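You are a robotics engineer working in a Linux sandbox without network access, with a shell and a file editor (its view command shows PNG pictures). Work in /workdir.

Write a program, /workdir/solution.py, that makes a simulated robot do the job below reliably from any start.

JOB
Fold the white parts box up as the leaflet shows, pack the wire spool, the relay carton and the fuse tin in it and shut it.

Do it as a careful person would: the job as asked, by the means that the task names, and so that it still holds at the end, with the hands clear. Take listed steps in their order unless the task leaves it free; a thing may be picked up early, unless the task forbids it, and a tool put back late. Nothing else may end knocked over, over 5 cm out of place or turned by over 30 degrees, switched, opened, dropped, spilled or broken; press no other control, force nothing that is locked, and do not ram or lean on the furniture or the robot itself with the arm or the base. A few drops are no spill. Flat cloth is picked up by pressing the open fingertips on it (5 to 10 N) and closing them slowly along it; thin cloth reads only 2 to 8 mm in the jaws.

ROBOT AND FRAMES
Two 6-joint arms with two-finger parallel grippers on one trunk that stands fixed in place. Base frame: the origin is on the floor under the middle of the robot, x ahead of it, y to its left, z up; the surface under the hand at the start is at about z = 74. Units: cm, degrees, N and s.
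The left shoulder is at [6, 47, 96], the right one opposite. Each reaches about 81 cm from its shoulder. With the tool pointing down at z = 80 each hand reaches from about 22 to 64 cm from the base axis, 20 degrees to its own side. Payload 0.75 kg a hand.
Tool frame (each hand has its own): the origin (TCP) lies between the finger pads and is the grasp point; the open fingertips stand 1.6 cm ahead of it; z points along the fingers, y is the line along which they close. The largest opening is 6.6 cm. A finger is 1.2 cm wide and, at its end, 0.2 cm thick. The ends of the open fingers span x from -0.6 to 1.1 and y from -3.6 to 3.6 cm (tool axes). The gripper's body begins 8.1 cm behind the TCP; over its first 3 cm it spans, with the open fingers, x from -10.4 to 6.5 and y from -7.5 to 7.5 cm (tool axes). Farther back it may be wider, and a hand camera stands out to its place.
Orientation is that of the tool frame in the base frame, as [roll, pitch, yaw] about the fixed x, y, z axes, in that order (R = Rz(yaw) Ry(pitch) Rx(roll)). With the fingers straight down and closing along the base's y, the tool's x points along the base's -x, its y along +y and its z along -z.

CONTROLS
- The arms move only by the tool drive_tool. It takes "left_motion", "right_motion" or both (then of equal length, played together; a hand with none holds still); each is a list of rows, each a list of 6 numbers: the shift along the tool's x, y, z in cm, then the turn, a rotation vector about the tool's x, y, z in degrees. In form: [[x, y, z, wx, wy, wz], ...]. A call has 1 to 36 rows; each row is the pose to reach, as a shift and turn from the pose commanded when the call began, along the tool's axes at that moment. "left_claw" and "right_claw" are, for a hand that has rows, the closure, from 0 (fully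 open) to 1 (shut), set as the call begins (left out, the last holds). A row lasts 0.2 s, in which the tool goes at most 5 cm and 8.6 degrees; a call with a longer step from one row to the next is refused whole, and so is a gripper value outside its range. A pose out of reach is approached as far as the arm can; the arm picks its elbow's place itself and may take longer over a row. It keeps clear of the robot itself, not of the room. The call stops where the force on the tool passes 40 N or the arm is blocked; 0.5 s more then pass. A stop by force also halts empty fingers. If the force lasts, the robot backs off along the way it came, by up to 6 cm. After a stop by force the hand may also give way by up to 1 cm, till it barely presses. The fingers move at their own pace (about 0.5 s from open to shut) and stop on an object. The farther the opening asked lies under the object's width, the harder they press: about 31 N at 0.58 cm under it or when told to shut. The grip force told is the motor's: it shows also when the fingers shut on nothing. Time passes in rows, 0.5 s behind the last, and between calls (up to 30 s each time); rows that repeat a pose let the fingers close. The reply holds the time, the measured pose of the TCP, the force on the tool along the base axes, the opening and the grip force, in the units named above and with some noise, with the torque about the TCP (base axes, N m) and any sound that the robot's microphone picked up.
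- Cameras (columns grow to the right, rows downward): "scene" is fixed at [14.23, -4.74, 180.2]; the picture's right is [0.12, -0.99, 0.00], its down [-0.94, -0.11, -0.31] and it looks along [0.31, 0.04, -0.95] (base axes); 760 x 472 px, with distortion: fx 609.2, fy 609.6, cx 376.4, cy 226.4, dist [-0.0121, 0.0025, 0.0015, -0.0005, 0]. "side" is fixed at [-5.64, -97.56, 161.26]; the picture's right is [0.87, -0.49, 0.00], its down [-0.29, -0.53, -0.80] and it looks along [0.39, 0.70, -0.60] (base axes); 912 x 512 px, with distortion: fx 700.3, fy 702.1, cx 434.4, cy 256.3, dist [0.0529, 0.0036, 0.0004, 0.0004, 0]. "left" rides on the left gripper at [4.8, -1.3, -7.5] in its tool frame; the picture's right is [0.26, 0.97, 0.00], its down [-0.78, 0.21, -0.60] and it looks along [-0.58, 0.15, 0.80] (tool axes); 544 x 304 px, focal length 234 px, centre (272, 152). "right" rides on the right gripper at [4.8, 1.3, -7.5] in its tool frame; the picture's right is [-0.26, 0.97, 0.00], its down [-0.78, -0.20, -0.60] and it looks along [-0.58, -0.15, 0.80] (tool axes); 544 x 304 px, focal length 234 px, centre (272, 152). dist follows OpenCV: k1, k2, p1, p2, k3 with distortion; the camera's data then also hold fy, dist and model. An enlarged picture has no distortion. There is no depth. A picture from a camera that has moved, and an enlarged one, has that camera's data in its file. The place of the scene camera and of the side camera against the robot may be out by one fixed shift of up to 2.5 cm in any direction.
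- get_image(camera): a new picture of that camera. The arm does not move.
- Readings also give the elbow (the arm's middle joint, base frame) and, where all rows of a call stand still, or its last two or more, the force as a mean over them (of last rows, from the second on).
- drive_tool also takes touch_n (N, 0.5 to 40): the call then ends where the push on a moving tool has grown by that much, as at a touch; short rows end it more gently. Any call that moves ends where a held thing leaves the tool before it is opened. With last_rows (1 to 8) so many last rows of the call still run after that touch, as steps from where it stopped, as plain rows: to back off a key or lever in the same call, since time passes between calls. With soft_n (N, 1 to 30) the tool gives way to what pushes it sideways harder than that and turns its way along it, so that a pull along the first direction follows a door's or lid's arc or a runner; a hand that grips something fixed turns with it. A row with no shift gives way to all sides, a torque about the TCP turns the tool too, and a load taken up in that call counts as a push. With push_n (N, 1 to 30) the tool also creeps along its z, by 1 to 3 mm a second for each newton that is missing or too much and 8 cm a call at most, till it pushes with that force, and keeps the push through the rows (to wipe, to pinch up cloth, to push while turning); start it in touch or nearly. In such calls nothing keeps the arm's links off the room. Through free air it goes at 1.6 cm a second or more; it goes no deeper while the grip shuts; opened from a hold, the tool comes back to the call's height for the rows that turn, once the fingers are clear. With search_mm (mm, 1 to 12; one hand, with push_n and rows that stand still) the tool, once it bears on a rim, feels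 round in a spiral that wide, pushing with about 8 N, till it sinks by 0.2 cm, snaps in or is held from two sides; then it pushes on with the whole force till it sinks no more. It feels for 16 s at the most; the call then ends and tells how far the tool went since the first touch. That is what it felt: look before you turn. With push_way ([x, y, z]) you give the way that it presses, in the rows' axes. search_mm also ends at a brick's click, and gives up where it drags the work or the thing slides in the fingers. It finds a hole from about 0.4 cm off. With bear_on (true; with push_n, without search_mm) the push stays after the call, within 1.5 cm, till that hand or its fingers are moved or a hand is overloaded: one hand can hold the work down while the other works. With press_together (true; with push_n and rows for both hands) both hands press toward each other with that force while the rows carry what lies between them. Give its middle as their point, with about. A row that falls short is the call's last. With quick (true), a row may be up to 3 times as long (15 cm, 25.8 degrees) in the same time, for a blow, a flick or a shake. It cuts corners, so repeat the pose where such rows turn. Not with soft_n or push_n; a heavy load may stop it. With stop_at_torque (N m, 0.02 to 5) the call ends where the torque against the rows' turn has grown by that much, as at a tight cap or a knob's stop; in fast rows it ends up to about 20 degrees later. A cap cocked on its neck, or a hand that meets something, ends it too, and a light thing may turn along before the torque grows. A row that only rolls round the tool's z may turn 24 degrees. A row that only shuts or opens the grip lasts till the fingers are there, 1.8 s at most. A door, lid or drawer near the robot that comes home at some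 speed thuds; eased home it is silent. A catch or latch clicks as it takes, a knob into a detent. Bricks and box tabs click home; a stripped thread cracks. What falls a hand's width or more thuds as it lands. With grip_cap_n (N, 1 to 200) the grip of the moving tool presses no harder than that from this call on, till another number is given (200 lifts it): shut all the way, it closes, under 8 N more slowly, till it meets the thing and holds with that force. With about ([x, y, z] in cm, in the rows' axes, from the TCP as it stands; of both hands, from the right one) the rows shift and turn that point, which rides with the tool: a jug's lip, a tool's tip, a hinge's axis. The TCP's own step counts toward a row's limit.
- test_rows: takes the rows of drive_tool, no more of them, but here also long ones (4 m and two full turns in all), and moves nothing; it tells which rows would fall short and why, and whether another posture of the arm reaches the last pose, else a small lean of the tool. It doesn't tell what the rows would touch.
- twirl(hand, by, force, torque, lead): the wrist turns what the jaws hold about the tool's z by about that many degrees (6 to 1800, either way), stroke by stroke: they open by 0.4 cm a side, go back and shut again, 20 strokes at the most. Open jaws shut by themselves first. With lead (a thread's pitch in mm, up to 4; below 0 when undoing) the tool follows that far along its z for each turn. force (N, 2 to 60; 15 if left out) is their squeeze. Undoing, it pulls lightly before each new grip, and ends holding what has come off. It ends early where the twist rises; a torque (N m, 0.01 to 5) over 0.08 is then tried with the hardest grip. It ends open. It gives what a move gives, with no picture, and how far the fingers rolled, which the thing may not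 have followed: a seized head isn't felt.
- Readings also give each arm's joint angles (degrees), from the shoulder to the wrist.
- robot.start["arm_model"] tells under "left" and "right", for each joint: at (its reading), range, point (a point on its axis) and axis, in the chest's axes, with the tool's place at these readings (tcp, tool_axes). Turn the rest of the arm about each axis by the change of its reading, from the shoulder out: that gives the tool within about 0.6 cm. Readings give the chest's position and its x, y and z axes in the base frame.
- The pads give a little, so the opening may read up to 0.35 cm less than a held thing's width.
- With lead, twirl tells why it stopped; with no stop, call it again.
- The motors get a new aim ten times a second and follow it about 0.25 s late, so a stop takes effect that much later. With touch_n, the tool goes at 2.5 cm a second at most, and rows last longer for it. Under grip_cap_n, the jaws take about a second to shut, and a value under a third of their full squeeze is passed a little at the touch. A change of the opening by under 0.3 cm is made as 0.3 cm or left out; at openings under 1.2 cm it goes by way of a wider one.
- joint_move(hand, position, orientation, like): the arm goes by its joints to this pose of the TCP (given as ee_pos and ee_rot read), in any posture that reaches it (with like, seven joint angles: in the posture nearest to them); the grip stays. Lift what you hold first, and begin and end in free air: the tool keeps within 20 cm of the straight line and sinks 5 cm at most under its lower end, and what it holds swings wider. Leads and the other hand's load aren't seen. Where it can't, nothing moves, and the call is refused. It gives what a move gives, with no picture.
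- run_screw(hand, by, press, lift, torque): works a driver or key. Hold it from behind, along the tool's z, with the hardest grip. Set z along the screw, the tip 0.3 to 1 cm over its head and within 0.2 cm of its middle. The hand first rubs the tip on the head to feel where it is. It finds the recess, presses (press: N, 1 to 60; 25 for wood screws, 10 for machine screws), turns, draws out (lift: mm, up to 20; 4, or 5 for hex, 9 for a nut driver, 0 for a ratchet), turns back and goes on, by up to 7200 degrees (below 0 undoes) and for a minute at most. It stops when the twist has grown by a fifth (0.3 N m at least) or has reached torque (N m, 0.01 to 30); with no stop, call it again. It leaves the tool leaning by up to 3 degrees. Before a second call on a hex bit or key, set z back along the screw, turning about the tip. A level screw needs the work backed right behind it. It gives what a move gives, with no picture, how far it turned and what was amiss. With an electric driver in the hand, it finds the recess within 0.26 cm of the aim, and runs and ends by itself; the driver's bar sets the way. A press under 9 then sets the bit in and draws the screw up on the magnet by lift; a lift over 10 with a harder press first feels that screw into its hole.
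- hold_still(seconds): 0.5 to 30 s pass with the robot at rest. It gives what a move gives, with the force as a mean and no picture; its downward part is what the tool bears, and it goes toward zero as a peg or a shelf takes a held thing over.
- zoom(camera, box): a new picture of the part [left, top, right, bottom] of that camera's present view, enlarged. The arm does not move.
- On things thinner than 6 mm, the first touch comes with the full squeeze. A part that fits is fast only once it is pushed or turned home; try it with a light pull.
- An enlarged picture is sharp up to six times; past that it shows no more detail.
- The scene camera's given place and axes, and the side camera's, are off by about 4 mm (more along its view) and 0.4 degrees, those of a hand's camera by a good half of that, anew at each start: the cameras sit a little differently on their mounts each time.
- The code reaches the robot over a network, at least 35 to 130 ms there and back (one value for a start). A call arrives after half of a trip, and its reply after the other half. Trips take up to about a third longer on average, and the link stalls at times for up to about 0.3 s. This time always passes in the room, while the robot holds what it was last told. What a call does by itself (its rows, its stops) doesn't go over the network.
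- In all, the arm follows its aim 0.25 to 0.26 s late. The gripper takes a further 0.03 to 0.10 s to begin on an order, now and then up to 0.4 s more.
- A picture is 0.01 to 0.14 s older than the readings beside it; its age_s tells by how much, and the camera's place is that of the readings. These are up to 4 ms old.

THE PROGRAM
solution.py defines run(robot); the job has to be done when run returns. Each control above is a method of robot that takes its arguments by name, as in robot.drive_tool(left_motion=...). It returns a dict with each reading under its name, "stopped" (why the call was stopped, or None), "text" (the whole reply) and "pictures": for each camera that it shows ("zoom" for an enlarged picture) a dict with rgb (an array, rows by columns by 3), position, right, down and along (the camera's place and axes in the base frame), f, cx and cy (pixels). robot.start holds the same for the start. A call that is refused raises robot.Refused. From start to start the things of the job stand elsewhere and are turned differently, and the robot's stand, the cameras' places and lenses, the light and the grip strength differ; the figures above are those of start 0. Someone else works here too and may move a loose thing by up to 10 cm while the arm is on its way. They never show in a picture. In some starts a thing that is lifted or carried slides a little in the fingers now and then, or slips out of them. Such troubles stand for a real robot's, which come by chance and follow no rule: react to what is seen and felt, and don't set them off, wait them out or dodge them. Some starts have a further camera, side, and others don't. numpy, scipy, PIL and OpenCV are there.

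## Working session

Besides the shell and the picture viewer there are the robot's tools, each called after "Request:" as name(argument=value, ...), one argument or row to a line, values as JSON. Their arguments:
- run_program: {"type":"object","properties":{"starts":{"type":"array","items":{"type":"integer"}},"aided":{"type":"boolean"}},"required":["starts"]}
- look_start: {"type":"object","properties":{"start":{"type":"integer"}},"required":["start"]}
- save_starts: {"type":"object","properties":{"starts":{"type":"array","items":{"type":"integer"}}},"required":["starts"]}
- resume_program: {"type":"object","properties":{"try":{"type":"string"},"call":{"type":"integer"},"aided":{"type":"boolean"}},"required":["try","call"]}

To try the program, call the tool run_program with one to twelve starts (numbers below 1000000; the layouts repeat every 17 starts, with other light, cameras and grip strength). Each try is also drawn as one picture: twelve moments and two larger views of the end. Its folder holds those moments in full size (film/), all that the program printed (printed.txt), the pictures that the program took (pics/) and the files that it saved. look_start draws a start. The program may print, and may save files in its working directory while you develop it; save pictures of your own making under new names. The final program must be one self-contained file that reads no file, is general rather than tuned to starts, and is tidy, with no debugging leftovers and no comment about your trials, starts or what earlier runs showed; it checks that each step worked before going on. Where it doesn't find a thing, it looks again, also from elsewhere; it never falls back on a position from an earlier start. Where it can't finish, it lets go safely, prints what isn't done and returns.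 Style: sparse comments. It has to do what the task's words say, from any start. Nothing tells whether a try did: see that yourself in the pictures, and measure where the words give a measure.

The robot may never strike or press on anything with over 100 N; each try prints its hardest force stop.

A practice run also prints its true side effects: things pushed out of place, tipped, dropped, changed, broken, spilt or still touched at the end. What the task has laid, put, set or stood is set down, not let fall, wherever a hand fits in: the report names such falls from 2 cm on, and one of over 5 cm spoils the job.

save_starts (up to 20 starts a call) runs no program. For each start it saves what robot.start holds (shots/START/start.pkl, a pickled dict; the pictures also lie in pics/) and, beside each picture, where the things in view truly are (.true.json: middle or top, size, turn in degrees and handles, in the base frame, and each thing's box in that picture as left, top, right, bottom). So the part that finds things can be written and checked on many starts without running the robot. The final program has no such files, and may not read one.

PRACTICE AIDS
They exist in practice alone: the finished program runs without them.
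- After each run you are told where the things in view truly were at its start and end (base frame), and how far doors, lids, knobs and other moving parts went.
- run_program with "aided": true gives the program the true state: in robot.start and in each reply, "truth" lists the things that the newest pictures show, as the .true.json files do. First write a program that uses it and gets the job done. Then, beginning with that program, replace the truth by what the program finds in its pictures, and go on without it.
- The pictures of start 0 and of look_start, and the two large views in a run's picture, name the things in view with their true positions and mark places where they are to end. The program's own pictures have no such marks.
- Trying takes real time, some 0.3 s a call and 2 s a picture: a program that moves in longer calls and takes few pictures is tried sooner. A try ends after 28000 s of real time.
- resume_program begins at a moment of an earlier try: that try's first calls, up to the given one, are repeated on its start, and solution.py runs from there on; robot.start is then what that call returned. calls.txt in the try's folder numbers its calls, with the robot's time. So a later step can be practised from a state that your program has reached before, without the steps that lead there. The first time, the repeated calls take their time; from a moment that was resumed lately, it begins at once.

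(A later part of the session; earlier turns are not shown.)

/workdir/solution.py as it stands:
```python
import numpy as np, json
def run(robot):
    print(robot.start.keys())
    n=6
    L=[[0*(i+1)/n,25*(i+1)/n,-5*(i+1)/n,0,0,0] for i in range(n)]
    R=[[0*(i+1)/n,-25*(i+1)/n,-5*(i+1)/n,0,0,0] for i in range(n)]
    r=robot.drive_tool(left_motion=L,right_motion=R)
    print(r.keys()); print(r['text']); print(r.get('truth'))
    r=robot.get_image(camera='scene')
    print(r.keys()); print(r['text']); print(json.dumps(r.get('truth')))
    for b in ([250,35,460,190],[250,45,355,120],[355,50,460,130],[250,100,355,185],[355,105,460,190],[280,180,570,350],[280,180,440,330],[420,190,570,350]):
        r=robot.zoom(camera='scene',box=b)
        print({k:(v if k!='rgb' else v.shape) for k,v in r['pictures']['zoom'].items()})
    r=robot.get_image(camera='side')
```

Request:
run_program(
  starts=[7],
  aided=true,
)

```text
start 7: the program ran to its end; ended at 3 s after 11 calls; force stops 0; side effects: none; picture: runs/002_start7/film.png
truly, at the start (base frame, cm): white parts box middle [46.0, -1.4, 74.1], turned 172.0 degrees; wire spool middle [38.2, 43.4, 74.9], turned 162.0 degrees; white parts box inside top [45.9, -1.6, 74.3], turned 172.0 degrees; relay carton middle [58.8, -34.5, 74.9], turned 71.0 degrees; fuse tin middle [65.6, -20.0, 74.8], turned 46.0 degrees; white parts box right front ear middle [36.2, 10.3, 74.1], turned to -0.0 degrees (shut 90.0, open 0.0); white parts box right lid wing middle [32.9, -20.2, 74.1], turned to 0.0 degrees (shut 90.0, open 0.0); white parts box lid middle [43.1, -21.4, 74.1], turned to 0.0 degrees (shut 90.0, open 0.0); white parts box right side middle [34.8, 0.2, 74.1], turned to -0.0 degrees (shut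 90.0, open 0.0); white parts box lid flap middle [41.8, -30.6, 74.1], turned to 0.0 degrees (shut 90.0, open 0.0); white parts box wall top middle [47.9, 11.7, 74.1], turned to -0.0 degrees (shut 90.0, open 0.0); white parts box front wall middle [47.4, 8.8, 74.1], turned to -0.0 degrees (shut 90.0, open 0.0); white parts box right back ear middle [33.3, -10.0, 74.1], turned to 0.0 degrees (shut 90.0, open 0.0); white parts box inner wall middle [48.3, 14.7, 74.1], turned to -0.0 degrees (shut 90.0, open 0.0); white parts box back wall middle [44.5, -11.7, 74.1], turned to -0.0 degrees (shut 90.0, open 0.0); white parts box left lid wing middle [53.2, -23.1, 74.1], turned to 0.0 degrees (shut 90.0, open 0.0)
truly, at the end (base frame, cm): white parts box middle [46.0, -1.4, 74.1], turned 172.0 degrees; wire spool middle [38.2, 43.4, 74.9], turned 162.0 degrees; white parts box inside top [45.9, -1.6, 74.3], turned 172.0 degrees; relay carton middle [58.8, -34.5, 74.9], turned 71.0 degrees; fuse tin middle [65.6, -20.0, 74.8], turned 46.0 degrees; white parts box lid flap middle [41.8, -30.6, 74.1], turned to 0.0 degrees (shut 90.0, open 0.0); white parts box lid middle [43.1, -21.4, 74.1], turned to 0.0 degrees (shut 90.0, open 0.0); white parts box right lid wing middle [32.9, -20.2, 74.1], turned to 0.0 degrees (shut 90.0, open 0.0); white parts box right front ear middle [36.2, 10.3, 74.1], turned to -0.0 degrees (shut 90.0, open 0.0); white parts box inner wall middle [48.3, 14.7, 74.1], turned to -0.0 degrees (shut 90.0, open 0.0); white parts box left lid wing middle [53.2, -23.1, 74.1], turned to 0.0 degrees (shut 90.0, open 0.0); white parts box wall top middle [47.9, 11.7, 74.1], turned to -0.0 degrees (shut 90.0, open 0.0)
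truly, parts that move: white parts box right front ear turns from 90 (shut) to 0 (open) degrees: -0 at the start, -0 to -0 on the way, -0 at the end; white parts box right lid wing turns from 90 (shut) to 0 (open) degrees: 0 at the start, 0 to 0 on the way, 0 at the end; white parts box lid turns from 90 (shut) to 0 (open) degrees: 0 at the start, 0 to 0 on the way, 0 at the end; white parts box right side turns from 90 (shut) to 0 (open) degrees: -0 at the start, -0 to -0 on the way, -0 at the end; white parts box lid flap turns from 90 (shut) to 0 (open) degrees: 0 at the start, 0 to 0 on the way, 0 at the end; white parts box wall top turns from 90 (shut) to 0 (open) degrees: -0 at the start, -0 to -0 on the way, -0 at the end; white parts box front wall turns from 90 (shut) to 0 (open) degrees: -0 at the start, -0 to -0 on the way, -0 at the end; white parts box right back ear turns from 90 (shut) to 0 (open) degrees: 0 at the start, 0 to 0 on the way, 0 at the end
now": -0.0, "shut_open": [90.0, 0.0]}, {"name": "white parts box left lid wing", "centre": [53.2, -23.1, 74.1], "handles": [[54.6, -24.6, 74.1]], "moves": "turns", "axis": [-0.14, -0.99, 0.0], "pivot": [51.2, -22.5, 74.1], "now": 0.0, "shut_open": [90.0, 0.0]}, {"name": "white parts box wall top", "centre": [47.9, 11.7, 74.1], "moves": "turns", "axis": [0.99, -0.14, 0.0], "pivot": [47.8, 11.4, 74.1], "now": -0.0, "shut_open": [90.0, 0.0]}]
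{'position': array([-10.04,   7.4 , 208.94]), 'right': array([ 0.0239, -0.9997,  0.    ]), 'down': array([-0.9   , -0.0215, -0.4353]), 'along': array([ 0.4351,  0.0104, -0.9003]), 'f': 1960.0, 'cx': 444.9, 'cy': 583.2, 'age_s': 0.015, 'rgb': (473, 760, 3)}
{'position': array([-10.04,   7.4 , 208.94]), 'right': array([ 0.0239, -0.9997,  0.    ]), 'down': array([-0.9   , -0.0215, -0.4353]), 'along': array([ 0.4351,  0.0104, -0.9003]), 'f': 4046.8, 'cx': 844.6, 'cy': 1140.8, 'age_s': 0.023, 'rgb': (473, 760, 3)}
{'position': array([-10.04,   7.4 , 208.94]), 'right': array([ 0.0239, -0.9997,  0.    ]), 'down': array([-0.9   , -0.0215, -0.4353]), 'along': array([ 0.4351,  0.0104, -0.9003]), 'f': 3796.8, 'cx': 196.3, 'cy': 1040.6, 'age_s': 0.03, 'rgb': (473, 760, 3)}
{'position': array([-10.04,   7.4 , 208.94]), 'right': array([ 0.0239, -0.9997,  0.    ]), 'down': array([-0.9   , -0.0215, -0.4353]), 'along': array([ 0.4351,  0.0104, -0.9003]), 'f': 3579.4, 'cx': 790.7, 'cy': 702.5, 'age_s': 0.027, 'rgb': (473, 760, 3)}
{'position': array([-10.04,   7.4 , 208.94]), 'right': array([ 0.0239, -0.9997,  0.    ]), 'down': array([-0.9   , -0.0215, -0.4353]), 'along': array([ 0.4351,  0.0104, -0.9003]), 'f': 3579.4, 'cx': 207.1, 'cy': 674.5, 'age_s': 0.044, 'rgb': (473, 760, 3)}
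{'position': array([-10.04,   7.4 , 208.94]), 'right': array([ 0.0239, -0.9997,  0.    ]), 'down': array([-0.9   , -0.0215, -0.4353]), 'along': array([ 0.4351,  0.0104, -0.9003]), 'f': 1687.2, 'cx': 252.3, 'cy': 135.5, 'age_s': 0.018, 'rgb': (473, 760, 3)}
{'position': array([-10.04,   7.4 , 208.94]), 'right': array([ 0.0239, -0.9997,  0.    ]), 'down': array([-0.9   , -0.0215, -0.4353]), 'along': array([ 0.4351,  0.0104, -0.9003]), 'f': 2032.4, 'cx': 431.7, 'cy': 146.2, 'age_s': 0.025, 'rgb': (473, 760, 3)}
{'position': array([-10.04,   7.4 , 208.94]), 'right': array([ 0.0239, -0.9997,  0.    ]), 'down': array([-0.9   , -0.0215, -0.4353]), 'along': array([ 0.4351,  0.0104, -0.9003]), 'f': 1903.4, 'cx': 29.2, 'cy': 107.8, 'age_s': 0.032, 'rgb': (473, 760, 3)}
```

```bash
cd /workdir; ls runs/002_start7 runs/002_start7/*/; cat runs/002_start7/calls.txt; head -c 2500 runs/002_start7/printed.txt
```

```text
runs/002_start7:
calls.txt
film
film.png
pics
printed.txt
solution.py

runs/002_start7/film/:
00_0s.png
01_0s.png
02_0s.png
03_2s.png
04_2s.png
05_2s.png
06_2s.png
07_2s.png
08_2s.png
09_3s.png
10_3s.png
11_3s.png

runs/002_start7/pics/:
000_left.json
000_left.png
000_right.json
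000_right.png
000_scene.json
000_scene.png
000_side.json
000_side.png
002_scene.json
002_scene.png
003_zoom.json
003_zoom.png
004_zoom.json
004_zoom.png
005_zoom.json
005_zoom.png
006_zoom.json
006_zoom.png
007_zoom.json
007_zoom.png
008_zoom.json
008_zoom.png
009_zoom.json
009_zoom.png
010_zoom.json
010_zoom.png
011_side.json
011_side.png
1 1.8 s drive_tool
2 2.0 s get_image
3 2.1 s zoom
4 2.2 s zoom
5 2.4 s zoom
6 2.5 s zoom
7 2.7 s zoom
8 2.8 s zoom
9 3.0 s zoom
10 3.1 s zoom
11 3.2 s get_image
dict_keys(['stopped', 'text', 'time_s', 'left_ee_pos', 'left_ee_rot', 'left_ft_force', 'left_moment', 'left_opening', 'left_gripper_force', 'left_joint angles', 'left_elbow', 'right_ee_pos', 'right_ee_rot', 'right_ft_force', 'right_moment', 'right_opening', 'right_gripper_force', 'right_joint angles', 'right_elbow', 'chest position', 'chest axes', 'truth', 'pictures', 'arm_model'])
dict_keys(['stopped', 'text', 'time_s', 'left_ee_pos', 'left_ee_rot', 'left_ft_force', 'left_moment', 'left_opening', 'left_gripper_force', 'left_joint angles', 'left_elbow', 'right_ee_pos', 'right_ee_rot', 'right_ft_force', 'right_moment', 'right_opening', 'right_gripper_force', 'right_joint angles', 'right_elbow', "left joints allow a turn about the tool's z of", "right joints allow a turn about the tool's z of", 'chest position', 'chest axes', 'truth', 'pictures'])
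time_s: 1.8
left_ee_pos: [32.78, 38.85, 106.57]
left_ee_rot: [179.6, -0.6, -179.9]
left_ft_force: [1.4, -1.9, 1.5]
left_moment: [-0.02, -0.05, 0.03]
left_opening: 6.59
left_gripper_force: 0.1
left_joint angles: [17.1, -14.5, 0.0, 104.5, -0.2, 90.8, 17.1]
left_elbow: [4.31, 47.5, 126.51]
right_ee_pos: [36.34, -46.1, 107.72]
right_ee_rot: [179.9, -1.8, -180.0]
right_ft_force: [-0.3, -0.4, -1.5]
right_moment: [0.02, -0.02, -0.02]
right_opening: 6.59
right_gripper_force: 0.0
right_joint angles: [1.6, -9.4, 0.0, 97.2, 0.2, 94.0, 1.5]
right_elbow: [7.0, -47.0, 126.6]
left joints allow a turn about the tool's z of: [190.0, -150.0]
right joints allow a turn about the tool's z of: [170.0, -170.0]
chest position: [-0.0, 0.0, 96.0]
chest axes: [[1.0, 0.0, 0.0], [0.0, 1.0, 0.0], [0.0, 0.0, 1.0]]
[{'name': 'white parts box', 'centre': [46.0, -1.4, 74.1], 'size': [17.3, 15.3, 0.3], 'yaw': 172.0, 'tilt': 0, 'foot_top_z': [74.0, 74.3]}, {'name': 'wire spool', 'centre': [38.2, 43.4, 74.9], 'size': [4.8, 4.8, 1.8], 'yaw': 162.0, 'tilt': 0, 'foot_top_z': [74.0, 75.8]}, {'name': 'white parts box inside', 'top': [45.9, -1.6, 74.3], 'size': [14.6, 11.6], 'yaw': 172.0}, {'name': 'relay carton', 'centre': [58.8, -34.5, 74.9], 'size': [5.6, 4.0, 1.9], 'yaw': 71.0, 'tilt': 0, 'foot_top_z': [74.0, 75.9]}, {'name': 'fuse tin', 'centre': [65.6, -20.0, 74.8], 'size': [6.1, 3.7, 1.7], 'yaw': 46.0, 'tilt': 0, 'foot_top_z': [74.0, 75.7]}, {'name': 'white parts box lid flap', 'centre': [41.8, -30.6, 74.1], 'handles': [[41.6, -32.1, 74.1]], 'moves': 'turns', 'axis': [-0.99, 0.14, 0.0], 'pivot': [42.1, -28.4, 74.1], 'now': 0.0, 'shut_open': [90.0, 0.
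```

View /workdir/runs/002_start7/pics/003_zoom.png

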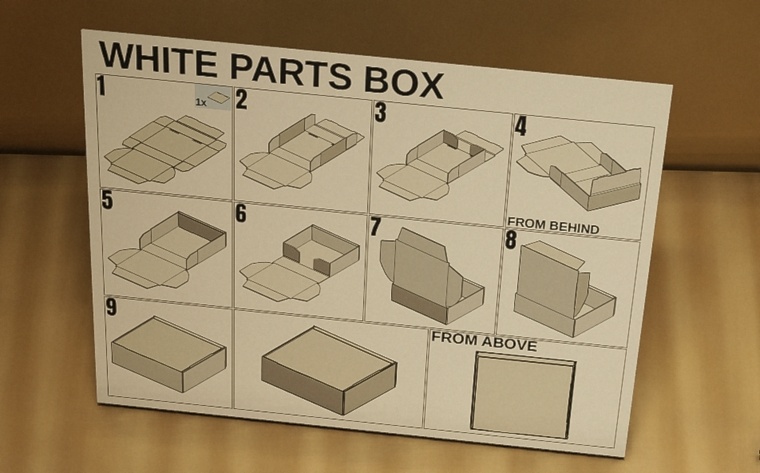

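```bash
cd /workdir; python3 -c "
import cv2,numpy as np
p='runs/002_start7/pics/'
a=[cv2.imread(p+f'{i:03d}_zoom.png') for i in (4,5,6,7)]
cv2.imwrite('v/leaf.png',np.vstack([np.hstack(a[:2]),np.hstack(a[2:])]))
a=[cv2.imread(p+f'{i:03d}_zoom.png') for i in (9,10)]
cv2.imwrite('v/blank.png',np.hstack(a))
"
```

```text
(no output)
```

View /workdir/v/leaf.png

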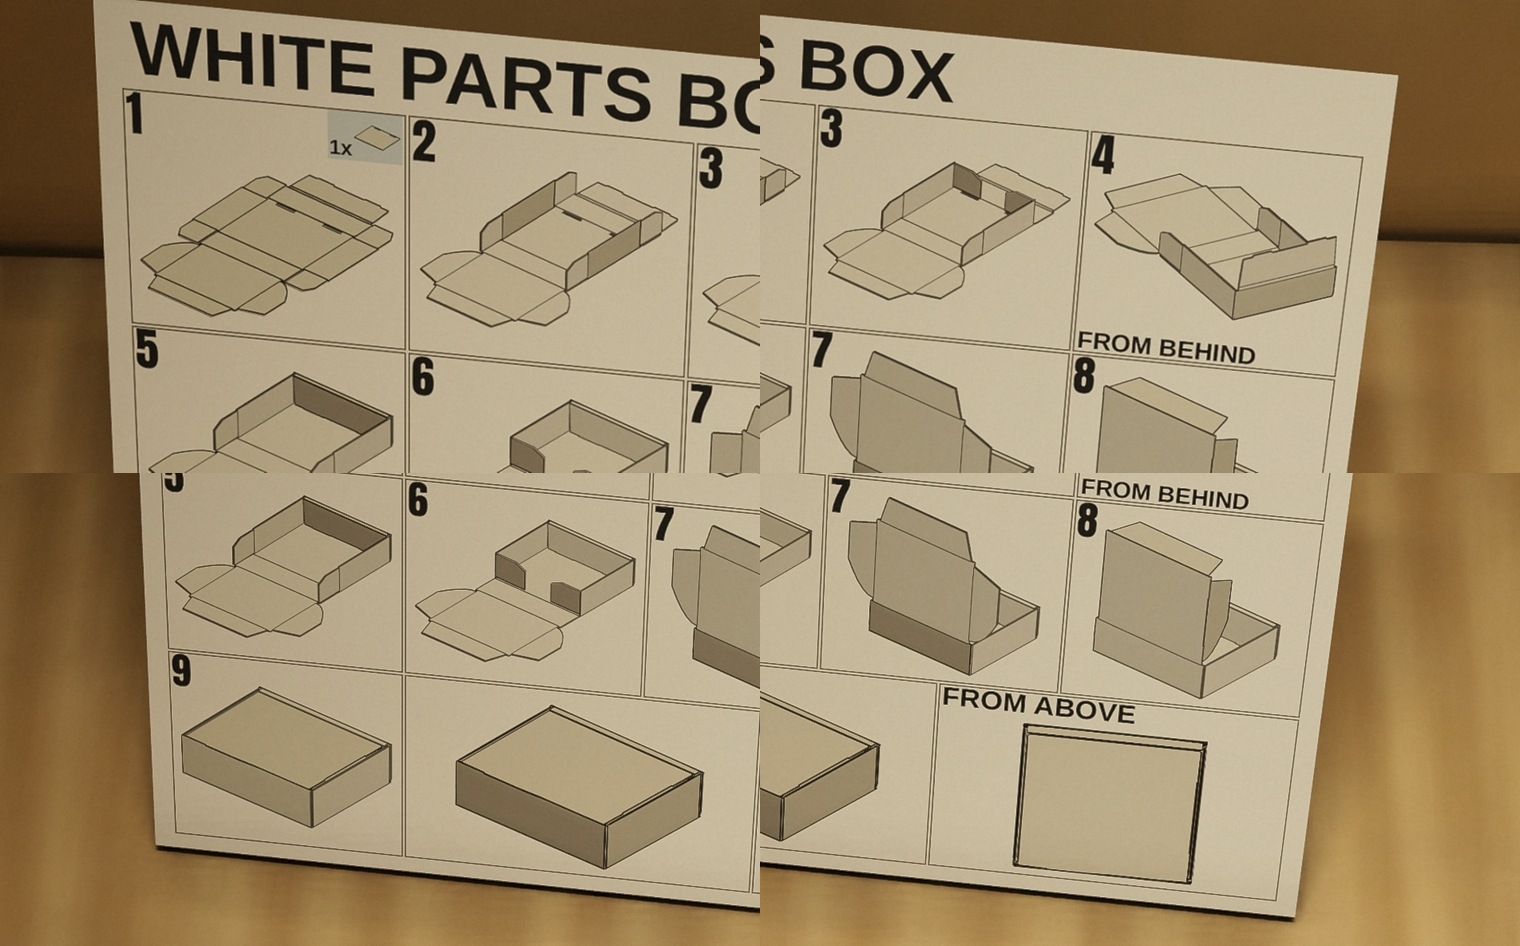

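View /workdir/v/blank.png

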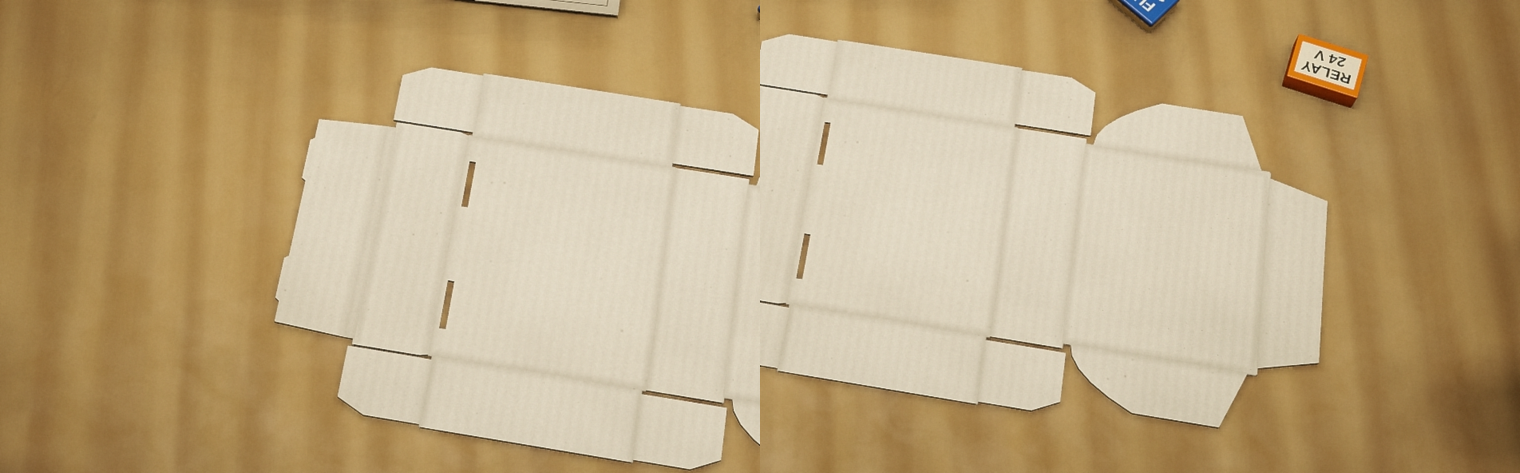

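```bash
mkdir -p /workdir/dev; cd /workdir/dev; cat > lib0.py <<'EOF'
import numpy as np, json, pickle, cv2
from scipy.spatial.transform import Rotation as Rot
np.set_printoptions(precision=2, suppress=True, linewidth=200)
HANDS=('left','right')
def unit(v):
    v=np.asarray(v,float); return v/np.linalg.norm(v)
def rot(axis,deg): return Rot.from_rotvec(unit(axis)*np.radians(deg)).as_matrix()
def rvec(R): return np.degrees(Rot.from_matrix(R).as_rotvec())
def frame(z,y):
    z=unit(z); y=np.asarray(y,float); y=unit(y-z*(y@z)); return np.column_stack([np.cross(y,z),y,z])
def T(R,p):
    M=np.eye(4); M[:3,:3]=R; M[:3,3]=p; return M
def read_pose(r,h): return T(Rot.from_euler('xyz',r[h+'_ee_rot'],degrees=True).as_matrix(),r[h+'_ee_pos'])
def blend(A,B,s):
    return T(A[:3,:3]@Rot.from_rotvec(Rot.from_matrix(A[:3,:3].T@B[:3,:3]).as_rotvec()*s).as_matrix(),A[:3,3]*(1-s)+B[:3,3]*s)
DOWN=frame([0,0,-1],[0,1,0])
class Dev:
    def __init__(s,robot):
        s.robot=robot; s.r=robot.start; s.cmd={h:read_pose(s.r,h) for h in HANDS}; s.log=[]; s.truth={}; s.note(s.r)
    def note(s,r):
        if 'left_ee_pos' in r: s.r=r
        for t in r.get('truth') or []: s.truth[t['name'].replace('white parts box ','')]=t
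    def pose(s,h): return read_pose(s.r,h)
    def dense(s,h,way,step,turn):
        out=[]; A=s.cmd[h]
        for B in way:
            n=max(1,int(np.ceil(max(np.linalg.norm(B[:3,3]-A[:3,3])/step,np.linalg.norm(rvec(A[:3,:3].T@B[:3,:3]))/turn))))
            out+=[blend(A,B,(i+1)/n) for i in range(n)]; A=B
        return out
    def go(s,step=3,turn=7,claw={},opts={},**ways):
        P={h:s.dense(h,w if isinstance(w,list) else [w],step,turn) for h,w in ways.items()}
        n=max(len(p) for p in P.values())
        for h in P: P[h]+=[P[h][-1]]*(n-len(P[h]))
        for k in range(0,n,36):
            a=dict(opts)
            for h in P:
                I=np.linalg.inv(s.cmd[h]); a[h+'_motion']=[[float(x) for x in list((I@B)[:3,3])+list(rvec((I@B)[:3,:3]))] for B in P[h][k:k+36]]
                if h in claw: a[h+'_claw']=claw[h]
            r=s.robot.drive_tool(**a); s.note(r)
            for h in P: s.cmd[h]=s.pose(h) if r['stopped'] else P[h][k:k+36][-1]
            if r['stopped']:
                print('STOP',r['stopped']); break
        return r
    def err(s,h):
        M=s.pose(h); C=s.cmd[h]
        return f"{h} pos {M[:3,3]} dpos {M[:3,3]-C[:3,3]} drot {rvec(M[:3,:3]@C[:3,:3].T)} F {s.r[h+'_ft_force']} op {s.r[h+'_opening']}"
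    def pic(s,cam,tag='',box=None):
        r=s.robot.get_image(camera=cam) if box is None else s.robot.zoom(camera=cam,box=[int(b) for b in box])
        s.note(r); p=r['pictures'][cam if box is None else 'zoom']
        s.log.append(dict(tag=tag,cam=cam,pic=p,r={k:v for k,v in s.r.items() if k!='pictures'},cmd={h:s.cmd[h].copy() for h in HANDS},truth=dict(s.truth)))
        return p
    def zoom_at(s,cam,p,size,tag=''):
        c=s.robot.start['pictures'].get(cam) or s.cams[cam]; d=np.asarray(p)-c['position']; z=d@c['along']
        u=c['cx']+c['f']*(d@c['right'])/z; v=c['cy']+c['f']*(d@c['down'])/z; h=c['f']*size/z/2; H,W=c['rgb'].shape[:2]; w=h*W/H
        u=np.clip(u,w,W-w); v=np.clip(v,h,H-h)
        return s.pic(cam,tag,[u-w,v-h,u+w,v+h])
    def box(s):
        t=s.truth['white parts box']; return T(rot([0,0,1],t['yaw']),[t['centre'][0],t['centre'][1],74.0])
    def angles(s): 
        t=s.truth['white parts box']
        return f"box {t['centre']} {t['yaw']} tilt {t['tilt']} | "+', '.join(f"{k} {v['now']:.0f}" for k,v in sorted(s.truth.items()) if 'now' in v and abs(v['now'])>0.5)
    def save(s): pickle.dump(s.log,open('log.pkl','wb'))
EOF
cat > e1.py <<'EOF'
def run(robot):
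    d=Dev(robot)
    sc=robot.start['pictures']['side']; print(sc['position'])
    d.go(left=T(DOWN,[33,40,105]),right=T(DOWN,[36,-46,105])); print(d.err('left')); print(d.err('right'))
    d.pic('scene','clear'); d.pic('side','clear')
    d.zoom_at('scene',[45,-8,74],42,'blank'); d.zoom_at('side',[45,-8,74],42,'blank')
    # gripper views
    for k,(R,c) in enumerate([(frame([0,1,-0.3],[1,0,0]),0),(frame([0,1,-0.3],[1,0,0]),1),(frame([0.3,1,0],[0,0,1]),1),(DOWN,1),(DOWN,0)]):
        if k==0: R=frame([0,1,-0.3],[-1,0,0])
        if k==1: R=frame([0,1,-0.3],[-1,0,0])
        if k==2: R=frame([0.3,1,0],[0,0,1])
        d.go(right=T(R,[42,-5,90]),claw={'right':c}); print(d.err('right'), d.r['right_joint angles'])
        p=d.cmd['right']@np.array([0,0,-5,1])
        d.zoom_at('scene',p[:3],24,f'g{k}'); d.zoom_at('side',p[:3],24,f'g{k}'); d.pic('right',f'g{k}')
    d.save()
EOF
cat lib0.py e1.py > ../solution.py
```

```text
(no output)
```

Request:
run_program(
  starts=[7],
  aided=true,
)

```text
start 7: the program ran to its end; ended at 19 s after 25 calls; force stops 0; side effects: none; picture: runs/003_start7/film.png
truly, at the start (base frame, cm): white parts box middle [46.0, -1.4, 74.1], turned 172.0 degrees; wire spool middle [38.2, 43.4, 74.9], turned 162.0 degrees; white parts box inside top [45.9, -1.6, 74.3], turned 172.0 degrees; relay carton middle [58.8, -34.5, 74.9], turned 71.0 degrees; fuse tin middle [65.6, -20.0, 74.8], turned 46.0 degrees; white parts box right front ear middle [36.2, 10.3, 74.1], turned to -0.0 degrees (shut 90.0, open 0.0); white parts box right lid wing middle [32.9, -20.2, 74.1], turned to 0.0 degrees (shut 90.0, open 0.0); white parts box lid middle [43.1, -21.4, 74.1], turned to 0.0 degrees (shut 90.0, open 0.0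); white parts box right side middle [34.8, 0.2, 74.1], turned to -0.0 degrees (shut 90.0, open 0.0); white parts box lid flap middle [41.8, -30.6, 74.1], turned to 0.0 degrees (shut 90.0, open 0.0); white parts box wall top middle [47.9, 11.7, 74.1], turned to -0.0 degrees (shut 90.0, open 0.0); white parts box front wall middle [47.4, 8.8, 74.1], turned to -0.0 degrees (shut 90.0, open 0.0); white parts box right back ear middle [33.3, -10.0, 74.1], turned to 0.0 degrees (shut 90.0, open 0.0); white parts box inner wall middle [48.3, 14.7, 74.1], turned to -0.0 degrees (shut 90.0, open 0.0); white parts box back wall middle [44.5, -11.7, 74.1], turned to -0.0 degrees (shut 90.0, open 0.0); white parts box left lid wing middle [53.2, -23.1, 74.1], turned to 0.0 degrees (shut 90.0, open 0.0)
truly, at the end (base frame, cm): white parts box middle [46.0, -1.4, 74.1], turned 172.0 degrees; wire spool middle [38.2, 43.4, 74.9], turned 162.0 degrees; white parts box inside top [45.9, -1.6, 74.3], turned 172.0 degrees; relay carton middle [58.8, -34.5, 74.9], turned 71.0 degrees; fuse tin middle [65.6, -20.0, 74.8], turned 46.0 degrees; white parts box back wall middle [44.5, -11.7, 74.1], turned to -0.0 degrees (shut 90.0, open 0.0); white parts box right side middle [34.8, 0.2, 74.1], turned to -0.0 degrees (shut 90.0, open 0.0); white parts box right back ear middle [33.3, -10.0, 74.1], turned to 0.0 degrees (shut 90.0, open 0.0); white parts box front wall middle [47.4, 8.8, 74.1], turned to -0.0 degrees (shut 90.0, open 0.0); white parts box left side middle [57.2, -3.1, 74.1], turned to -0.0 degrees (shut 90.0, open 0.0); white parts box left back ear middle [55.7, -13.2, 74.1], turned to 0.0 degrees (shut 90.0, open 0.0); white parts box lid middle [43.1, -21.4, 74.1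], turned to 0.0 degrees (shut 90.0, open 0.0); white parts box right front ear middle [36.2, 10.3, 74.1], turned to -0.0 degrees (shut 90.0, open 0.0); white parts box right lid wing middle [32.9, -20.2, 74.1], turned to 0.0 degrees (shut 90.0, open 0.0); white parts box wall top middle [47.9, 11.7, 74.1], turned to -0.0 degrees (shut 90.0, open 0.0); white parts box left front ear middle [58.6, 7.1, 74.1], turned to -0.0 degrees (shut 90.0, open 0.0)
truly, parts that move: white parts box right front ear turns from 90 (shut) to 0 (open) degrees: -0 at the start, -0 to -0 on the way, -0 at the end; white parts box right lid wing turns from 90 (shut) to 0 (open) degrees: 0 at the start, 0 to 0 on the way, 0 at the end; white parts box lid turns from 90 (shut) to 0 (open) degrees: 0 at the start, 0 to 0 on the way, 0 at the end; white parts box right side turns from 90 (shut) to 0 (open) degrees: -0 at the start, -0 to -0 on the way, -0 at the end; white parts box lid flap turns from 90 (shut) to 0 (open) degrees: 0 at the start, 0 to 0 on the way, 0 at the end; white parts box wall top turns from 90 (shut) to 0 (open) degrees: -0 at the start, -0 to -0 on the way, -0 at the end; white parts box front wall turns from 90 (shut) to 0 (open) degrees: -0 at the start, -0 to -0 on the way, -0 at the end; white parts box right back ear turns from 90 (shut) to 0 (open) degrees: 0 at the start, 0 to 0 on the way, 0 at the end
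[-18.78 -45.55 142.38]
left pos [ 33.11  39.9  104.97] dpos [ 0.11 -0.1  -0.03] drot [-0.4  0.1  0.1] F [1.5, -2.0, 1.3] op 6.59
right pos [ 36.15 -45.71 104.75] dpos [ 0.15  0.29 -0.25] drot [ 0.6  0.2 -0.2] F [2.2, -0.1, 0.9] op 6.59
right pos [41.94 -5.23 90.  ] dpos [-0.06 -0.23  0.  ] drot [-0.6   0.18 -0.23] F [-2.0, -0.9, 0.9] op 6.59 [32.3, 33.9, 0.0, 102.2, 101.5, 55.3, -134.5]
right pos [42.08 -5.12 90.04] dpos [ 0.08 -0.12  0.04] drot [-0.2  -0.15 -0.08] F [-3.3, -2.0, 0.2] op 0.0 [32.3, 34.3, 0.0, 101.8, 101.7, 55.6, -134.9]
right pos [42.21 -4.89 89.76] dpos [ 0.21  0.11 -0.24] drot [-0.28 -0.23 -0.  ] F [1.6, 0.2, -1.5] op 0.0 [37.1, 38.3, 0.0, 111.9, 139.7, 66.2, -71.7]
right pos [42.05 -5.03 90.06] dpos [ 0.05 -0.03  0.06] drot [0.1 0.2 0.1] F [-3.4, -4.4, 0.1] op 0.0 [49.2, 45.2, 0.0, 50.2, 0.3, 84.7, 49.1]
right pos [42.11 -5.05 90.14] dpos [ 0.11 -0.05  0.14] drot [-0.1  0.1  0.1] F [-3.7, -4.4, -0.3] op 6.59 [49.2, 45.3, 0.0, 49.9, 0.1, 85.0, 49.1]
```

```bash
cd /workdir; ls runs/003_start7 runs/003_start7/pics | grep -v json | tr '\n' ' '; ls; cat > dev/mont.py <<'EOF'
import cv2,numpy as np,sys,glob
def mont(ims,cols,w=None,out='/workdir/v/m.png',labels=None):
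    ims=[cv2.imread(i) if isinstance(i,str) else i for i in ims]
    w=w or ims[0].shape[1]; h=int(w*0.622)
    o=[]
    for k,i in enumerate(ims):
        s=min(w/i.shape[1],h/i.shape[0]); j=cv2.resize(i,None,fx=s,fy=s,interpolation=cv2.INTER_AREA if s<1 else cv2.INTER_CUBIC); c=np.zeros((h,w,3),np.uint8); c[:j.shape[0],:j.shape[1]]=j[:h,:w]
        if labels: cv2.putText(c,str(labels[k]),(4,16),0,0.5,(0,255,0),1)
        o.append(c)
    while len(o)%cols: o.append(o[0]*0)
    cv2.imwrite(out,np.vstack([np.hstack(o[r:r+cols]) for r in range(0,len(o),cols)]))
def gam(i,g): return (255*(i/255.)**g).astype(np.uint8)
if __name__=='__main__':
    run=glob.glob(f'/workdir/runs/{int(sys.argv[1]):03d}_*')[0]; cols=int(sys.argv[2]); w=int(sys.argv[3]); g=float(sys.argv[4])
    fs=sorted(glob.glob(run+'/pics/*.png'))
    if len(sys.argv)>5:
        sel=[]
        for a in sys.argv[5:]:
            if a.isdigit(): sel+=[f for f in fs if int(f.split('/')[-1].split('_')[0])==int(a)]
            elif '-' in a: lo,hi=map(int,a.split('-')); sel+=[f for f in fs if lo<=int(f.split('/')[-1].split('_')[0])<=hi]
            else: sel+=[f for f in fs if a in f.split('/')[-1] and not f.split('/')[-1].startswith('000')]
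        fs=sel
    mont([gam(cv2.imread(f),g) for f in fs],cols,w,labels=[f.split('/')[-1][:-4] for f in fs])
EOF
python3 dev/mont.py 3 3 600 0.6 7-25
```

```text
runs/003_start7: calls.txt film film.png log.pkl pics printed.txt solution.py  runs/003_start7/pics: 000_left.png 000_right.png 000_scene.png 000_side.png 002_scene.png 003_side.png 004_zoom.png 005_zoom.png 007_zoom.png 008_zoom.png 009_right.png 012_zoom.png 013_zoom.png 014_right.png 016_zoom.png 017_zoom.png 018_right.png 021_zoom.png 022_zoom.png 023_right.png 025_zoom.png 026_zoom.png 027_right.png dev
pics
runs
shots
solution.py
start0
v
```

View /workdir/v/m.png

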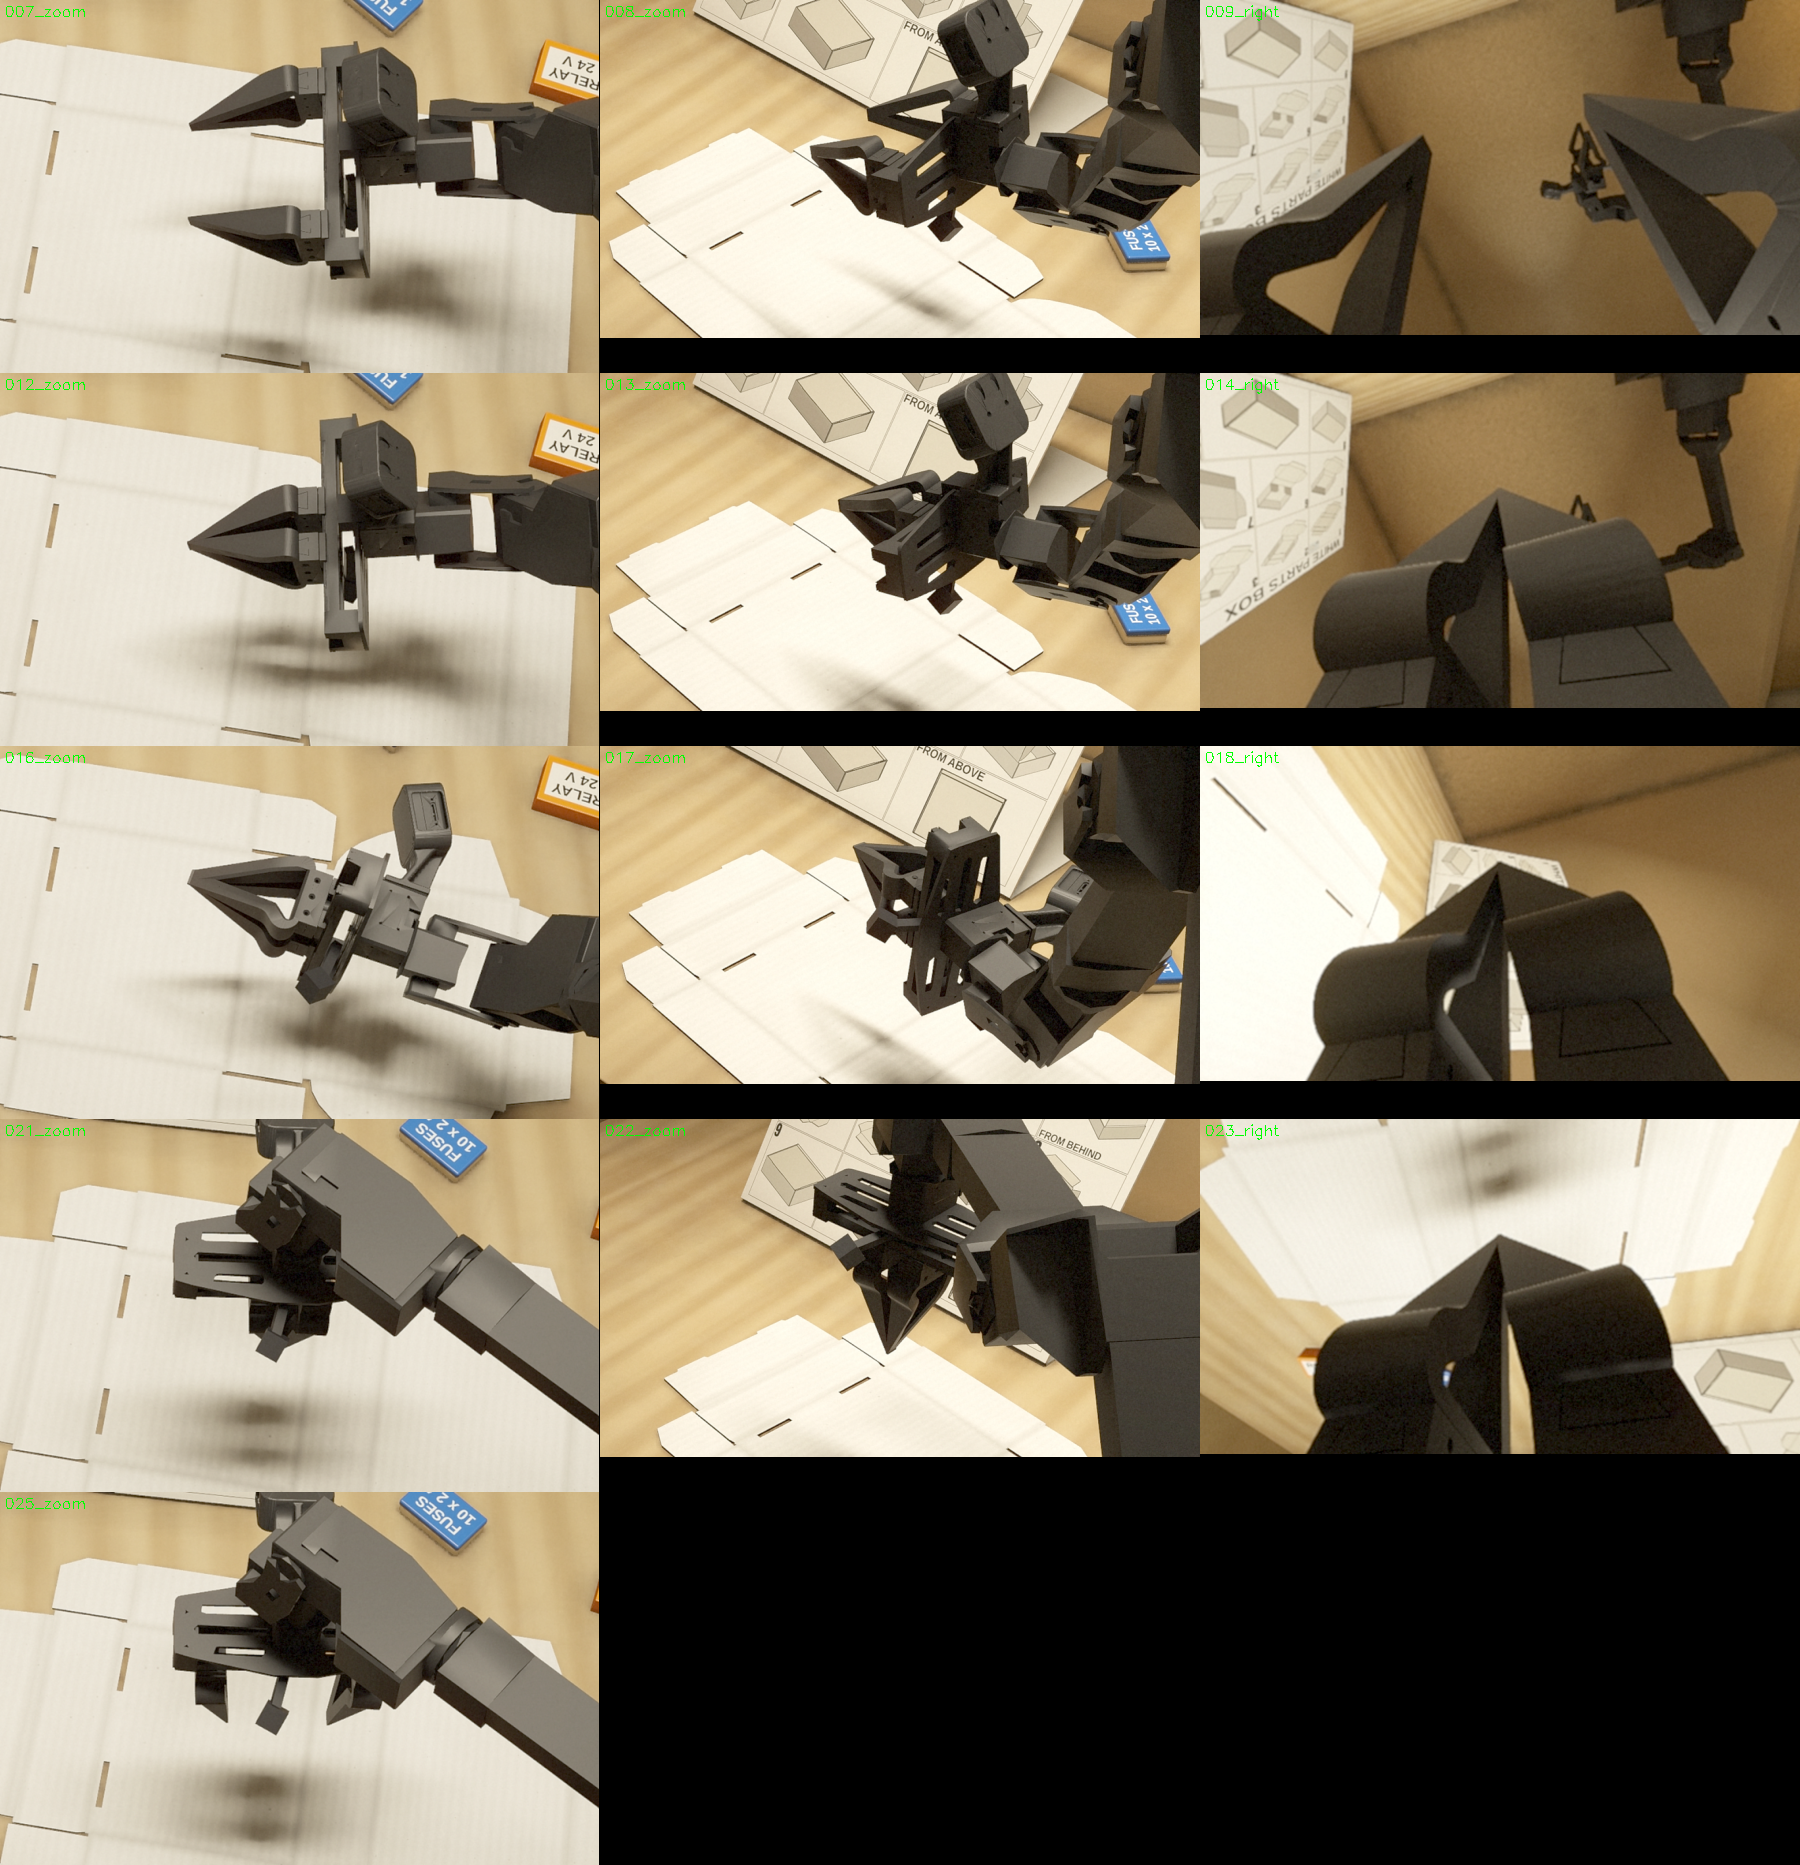

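```bash
cd /workdir; cat > dev/geo.py <<'EOF'
import json,glob,numpy as np,collections
np.set_printoptions(precision=2,suppress=True)
A=collections.defaultdict(lambda:collections.defaultdict(list))
for i in range(17):
    T={}
    for f in glob.glob(f'shots/{i}/pics/*.true.json'):
        for t in json.load(open(f))['things']: T.setdefault(t['name'],t)
    b=T['white parts box']; a=np.radians(b['yaw']); 
    # refine yaw with the far pivot
    for n in ('white parts box lid flap','white parts box lid'):
        if n in T:
            d=np.array(T[n]['centre'])-b['centre']; a=np.arctan2(d[1],d[0])-np.pi/2; break
    R=np.array([[np.cos(a),-np.sin(a),0],[np.sin(a),np.cos(a),0],[0,0,1]])
    for n,t in T.items():
        if 'pivot' in t:
            for k in ('pivot','centre'): A[n][k].append(R.T@(np.array(t[k])-b['centre']))
            A[n]['axis'].append(R.T@t['axis'])
            if 'handles' in t: A[n]['handle'].append(R.T@(np.array(t['handles'][0])-b['centre']))
for n in sorted(A): print(n[16:],len(A[n]['axis']),{k:np.mean(v,0) for k,v in A[n].items()})
EOF
python3 dev/geo.py
cat > dev/rect.py <<'EOF'
import pickle,cv2,numpy as np,sys
sys.path.insert(0,'dev'); from lib0 import *
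L=pickle.load(open('runs/003_start7/log.pkl','rb'))
e=L[2]; p=e['pic']; t=e['truth']['white parts box']
B=T(rot([0,0,1],t['yaw']),[46,-1.4,74.2])
s=28
ys,xs=np.meshgrid(np.arange(-23*s,35*s)/s,np.arange(-17*s,17*s)/s)
P=np.stack([xs,ys,0*xs,1+0*xs],-1)@B.T
d=P[...,:3]-p['position']; z=d@p['along']
u=p['cx']+p['f']*(d@p['right'])/z; v=p['cy']+p['f']*(d@p['down'])/z
im=cv2.remap(p['rgb'][...,::-1],u.astype('f4'),v.astype('f4'),cv2.INTER_CUBIC)
cv2.imwrite('v/m.png',im)
EOF
python3 dev/rect.py
```

```text
back wall 17 {'pivot': array([-0.  ,  7.67,  0.  ]), 'centre': array([-0.  , 10.33,  0.  ]), 'axis': array([ 1., -0.,  0.])}
front wall 15 {'pivot': array([-0.  , -7.65,  0.  ]), 'centre': array([ -0.  , -10.34,   0.  ]), 'axis': array([-1.,  0.,  0.])}
inner wall 15 {'pivot': array([ -0.  , -13.64,   0.  ]), 'centre': array([ -0.01, -16.26,   0.  ]), 'axis': array([-1.,  0.,  0.]), 'handle': array([ -0.  , -18.05,   0.  ])}
left back ear 7 {'pivot': array([-11.37,   7.31,   0.  ]), 'centre': array([-11.3 ,  10.25,   0.  ]), 'axis': array([ 1., -0.,  0.]), 'handle': array([-10.24,  12.51,   0.  ])}
left front ear 9 {'pivot': array([-11.4 ,  -7.32,   0.  ]), 'centre': array([-11.31, -10.26,   0.  ]), 'axis': array([-1.,  0.,  0.]), 'handle': array([-10.27, -12.52,   0.  ])}
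left lid wing 11 {'pivot': array([-8.2 , 20.12,  0.  ]), 'centre': array([-10.22,  20.47,   0.  ]), 'axis': array([-0.,  1.,  0.]), 'handle': array([-11.87,  21.72,   0.  ])}
left side 9 {'pivot': array([-8.66, -0.01,  0.  ]), 'centre': array([-11.31,  -0.02,   0.  ]), 'axis': array([0., 1., 0.])}
lid 16 {'pivot': array([ 0.  , 12.96,  0.  ]), 'centre': array([ 0.01, 20.12,  0.  ]), 'axis': array([ 1., -0.,  0.])}
lid flap 13 {'pivot': array([ 0.02, 27.26,  0.  ]), 'centre': array([ 0.  , 29.47,  0.  ]), 'axis': array([ 1., -0.,  0.]), 'handle': array([-0.  , 30.97,  0.  ])}
right back ear 15 {'pivot': array([11.37,  7.3 ,  0.  ]), 'centre': array([11.32, 10.26,  0.  ]), 'axis': array([ 1., -0.,  0.]), 'handle': array([10.88, 12.52,  0.  ])}
right front ear 15 {'pivot': array([11.39, -7.33,  0.  ]), 'centre': array([ 11.31, -10.25,   0.  ]), 'axis': array([-1.,  0.,  0.]), 'handle': array([ 10.87, -12.52,   0.  ])}
right lid wing 15 {'pivot': array([ 8.22, 20.12,  0.  ]), 'centre': array([10.24, 20.45,  0.  ]), 'axis': array([-0., -1.,  0.]), 'handle': array([11.91, 21.71,  0.  ])}
right side 13 {'pivot': array([ 8.65, -0.  ,  0.  ]), 'centre': array([11.32, -0.01,  0.  ]), 'axis': array([-0., -1.,  0.])}
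wall top 17 {'pivot': array([ -0.01, -12.96,   0.  ]), 'centre': array([  0.01, -13.3 ,   0.  ]), 'axis': array([-1.,  0.,  0.])}
```

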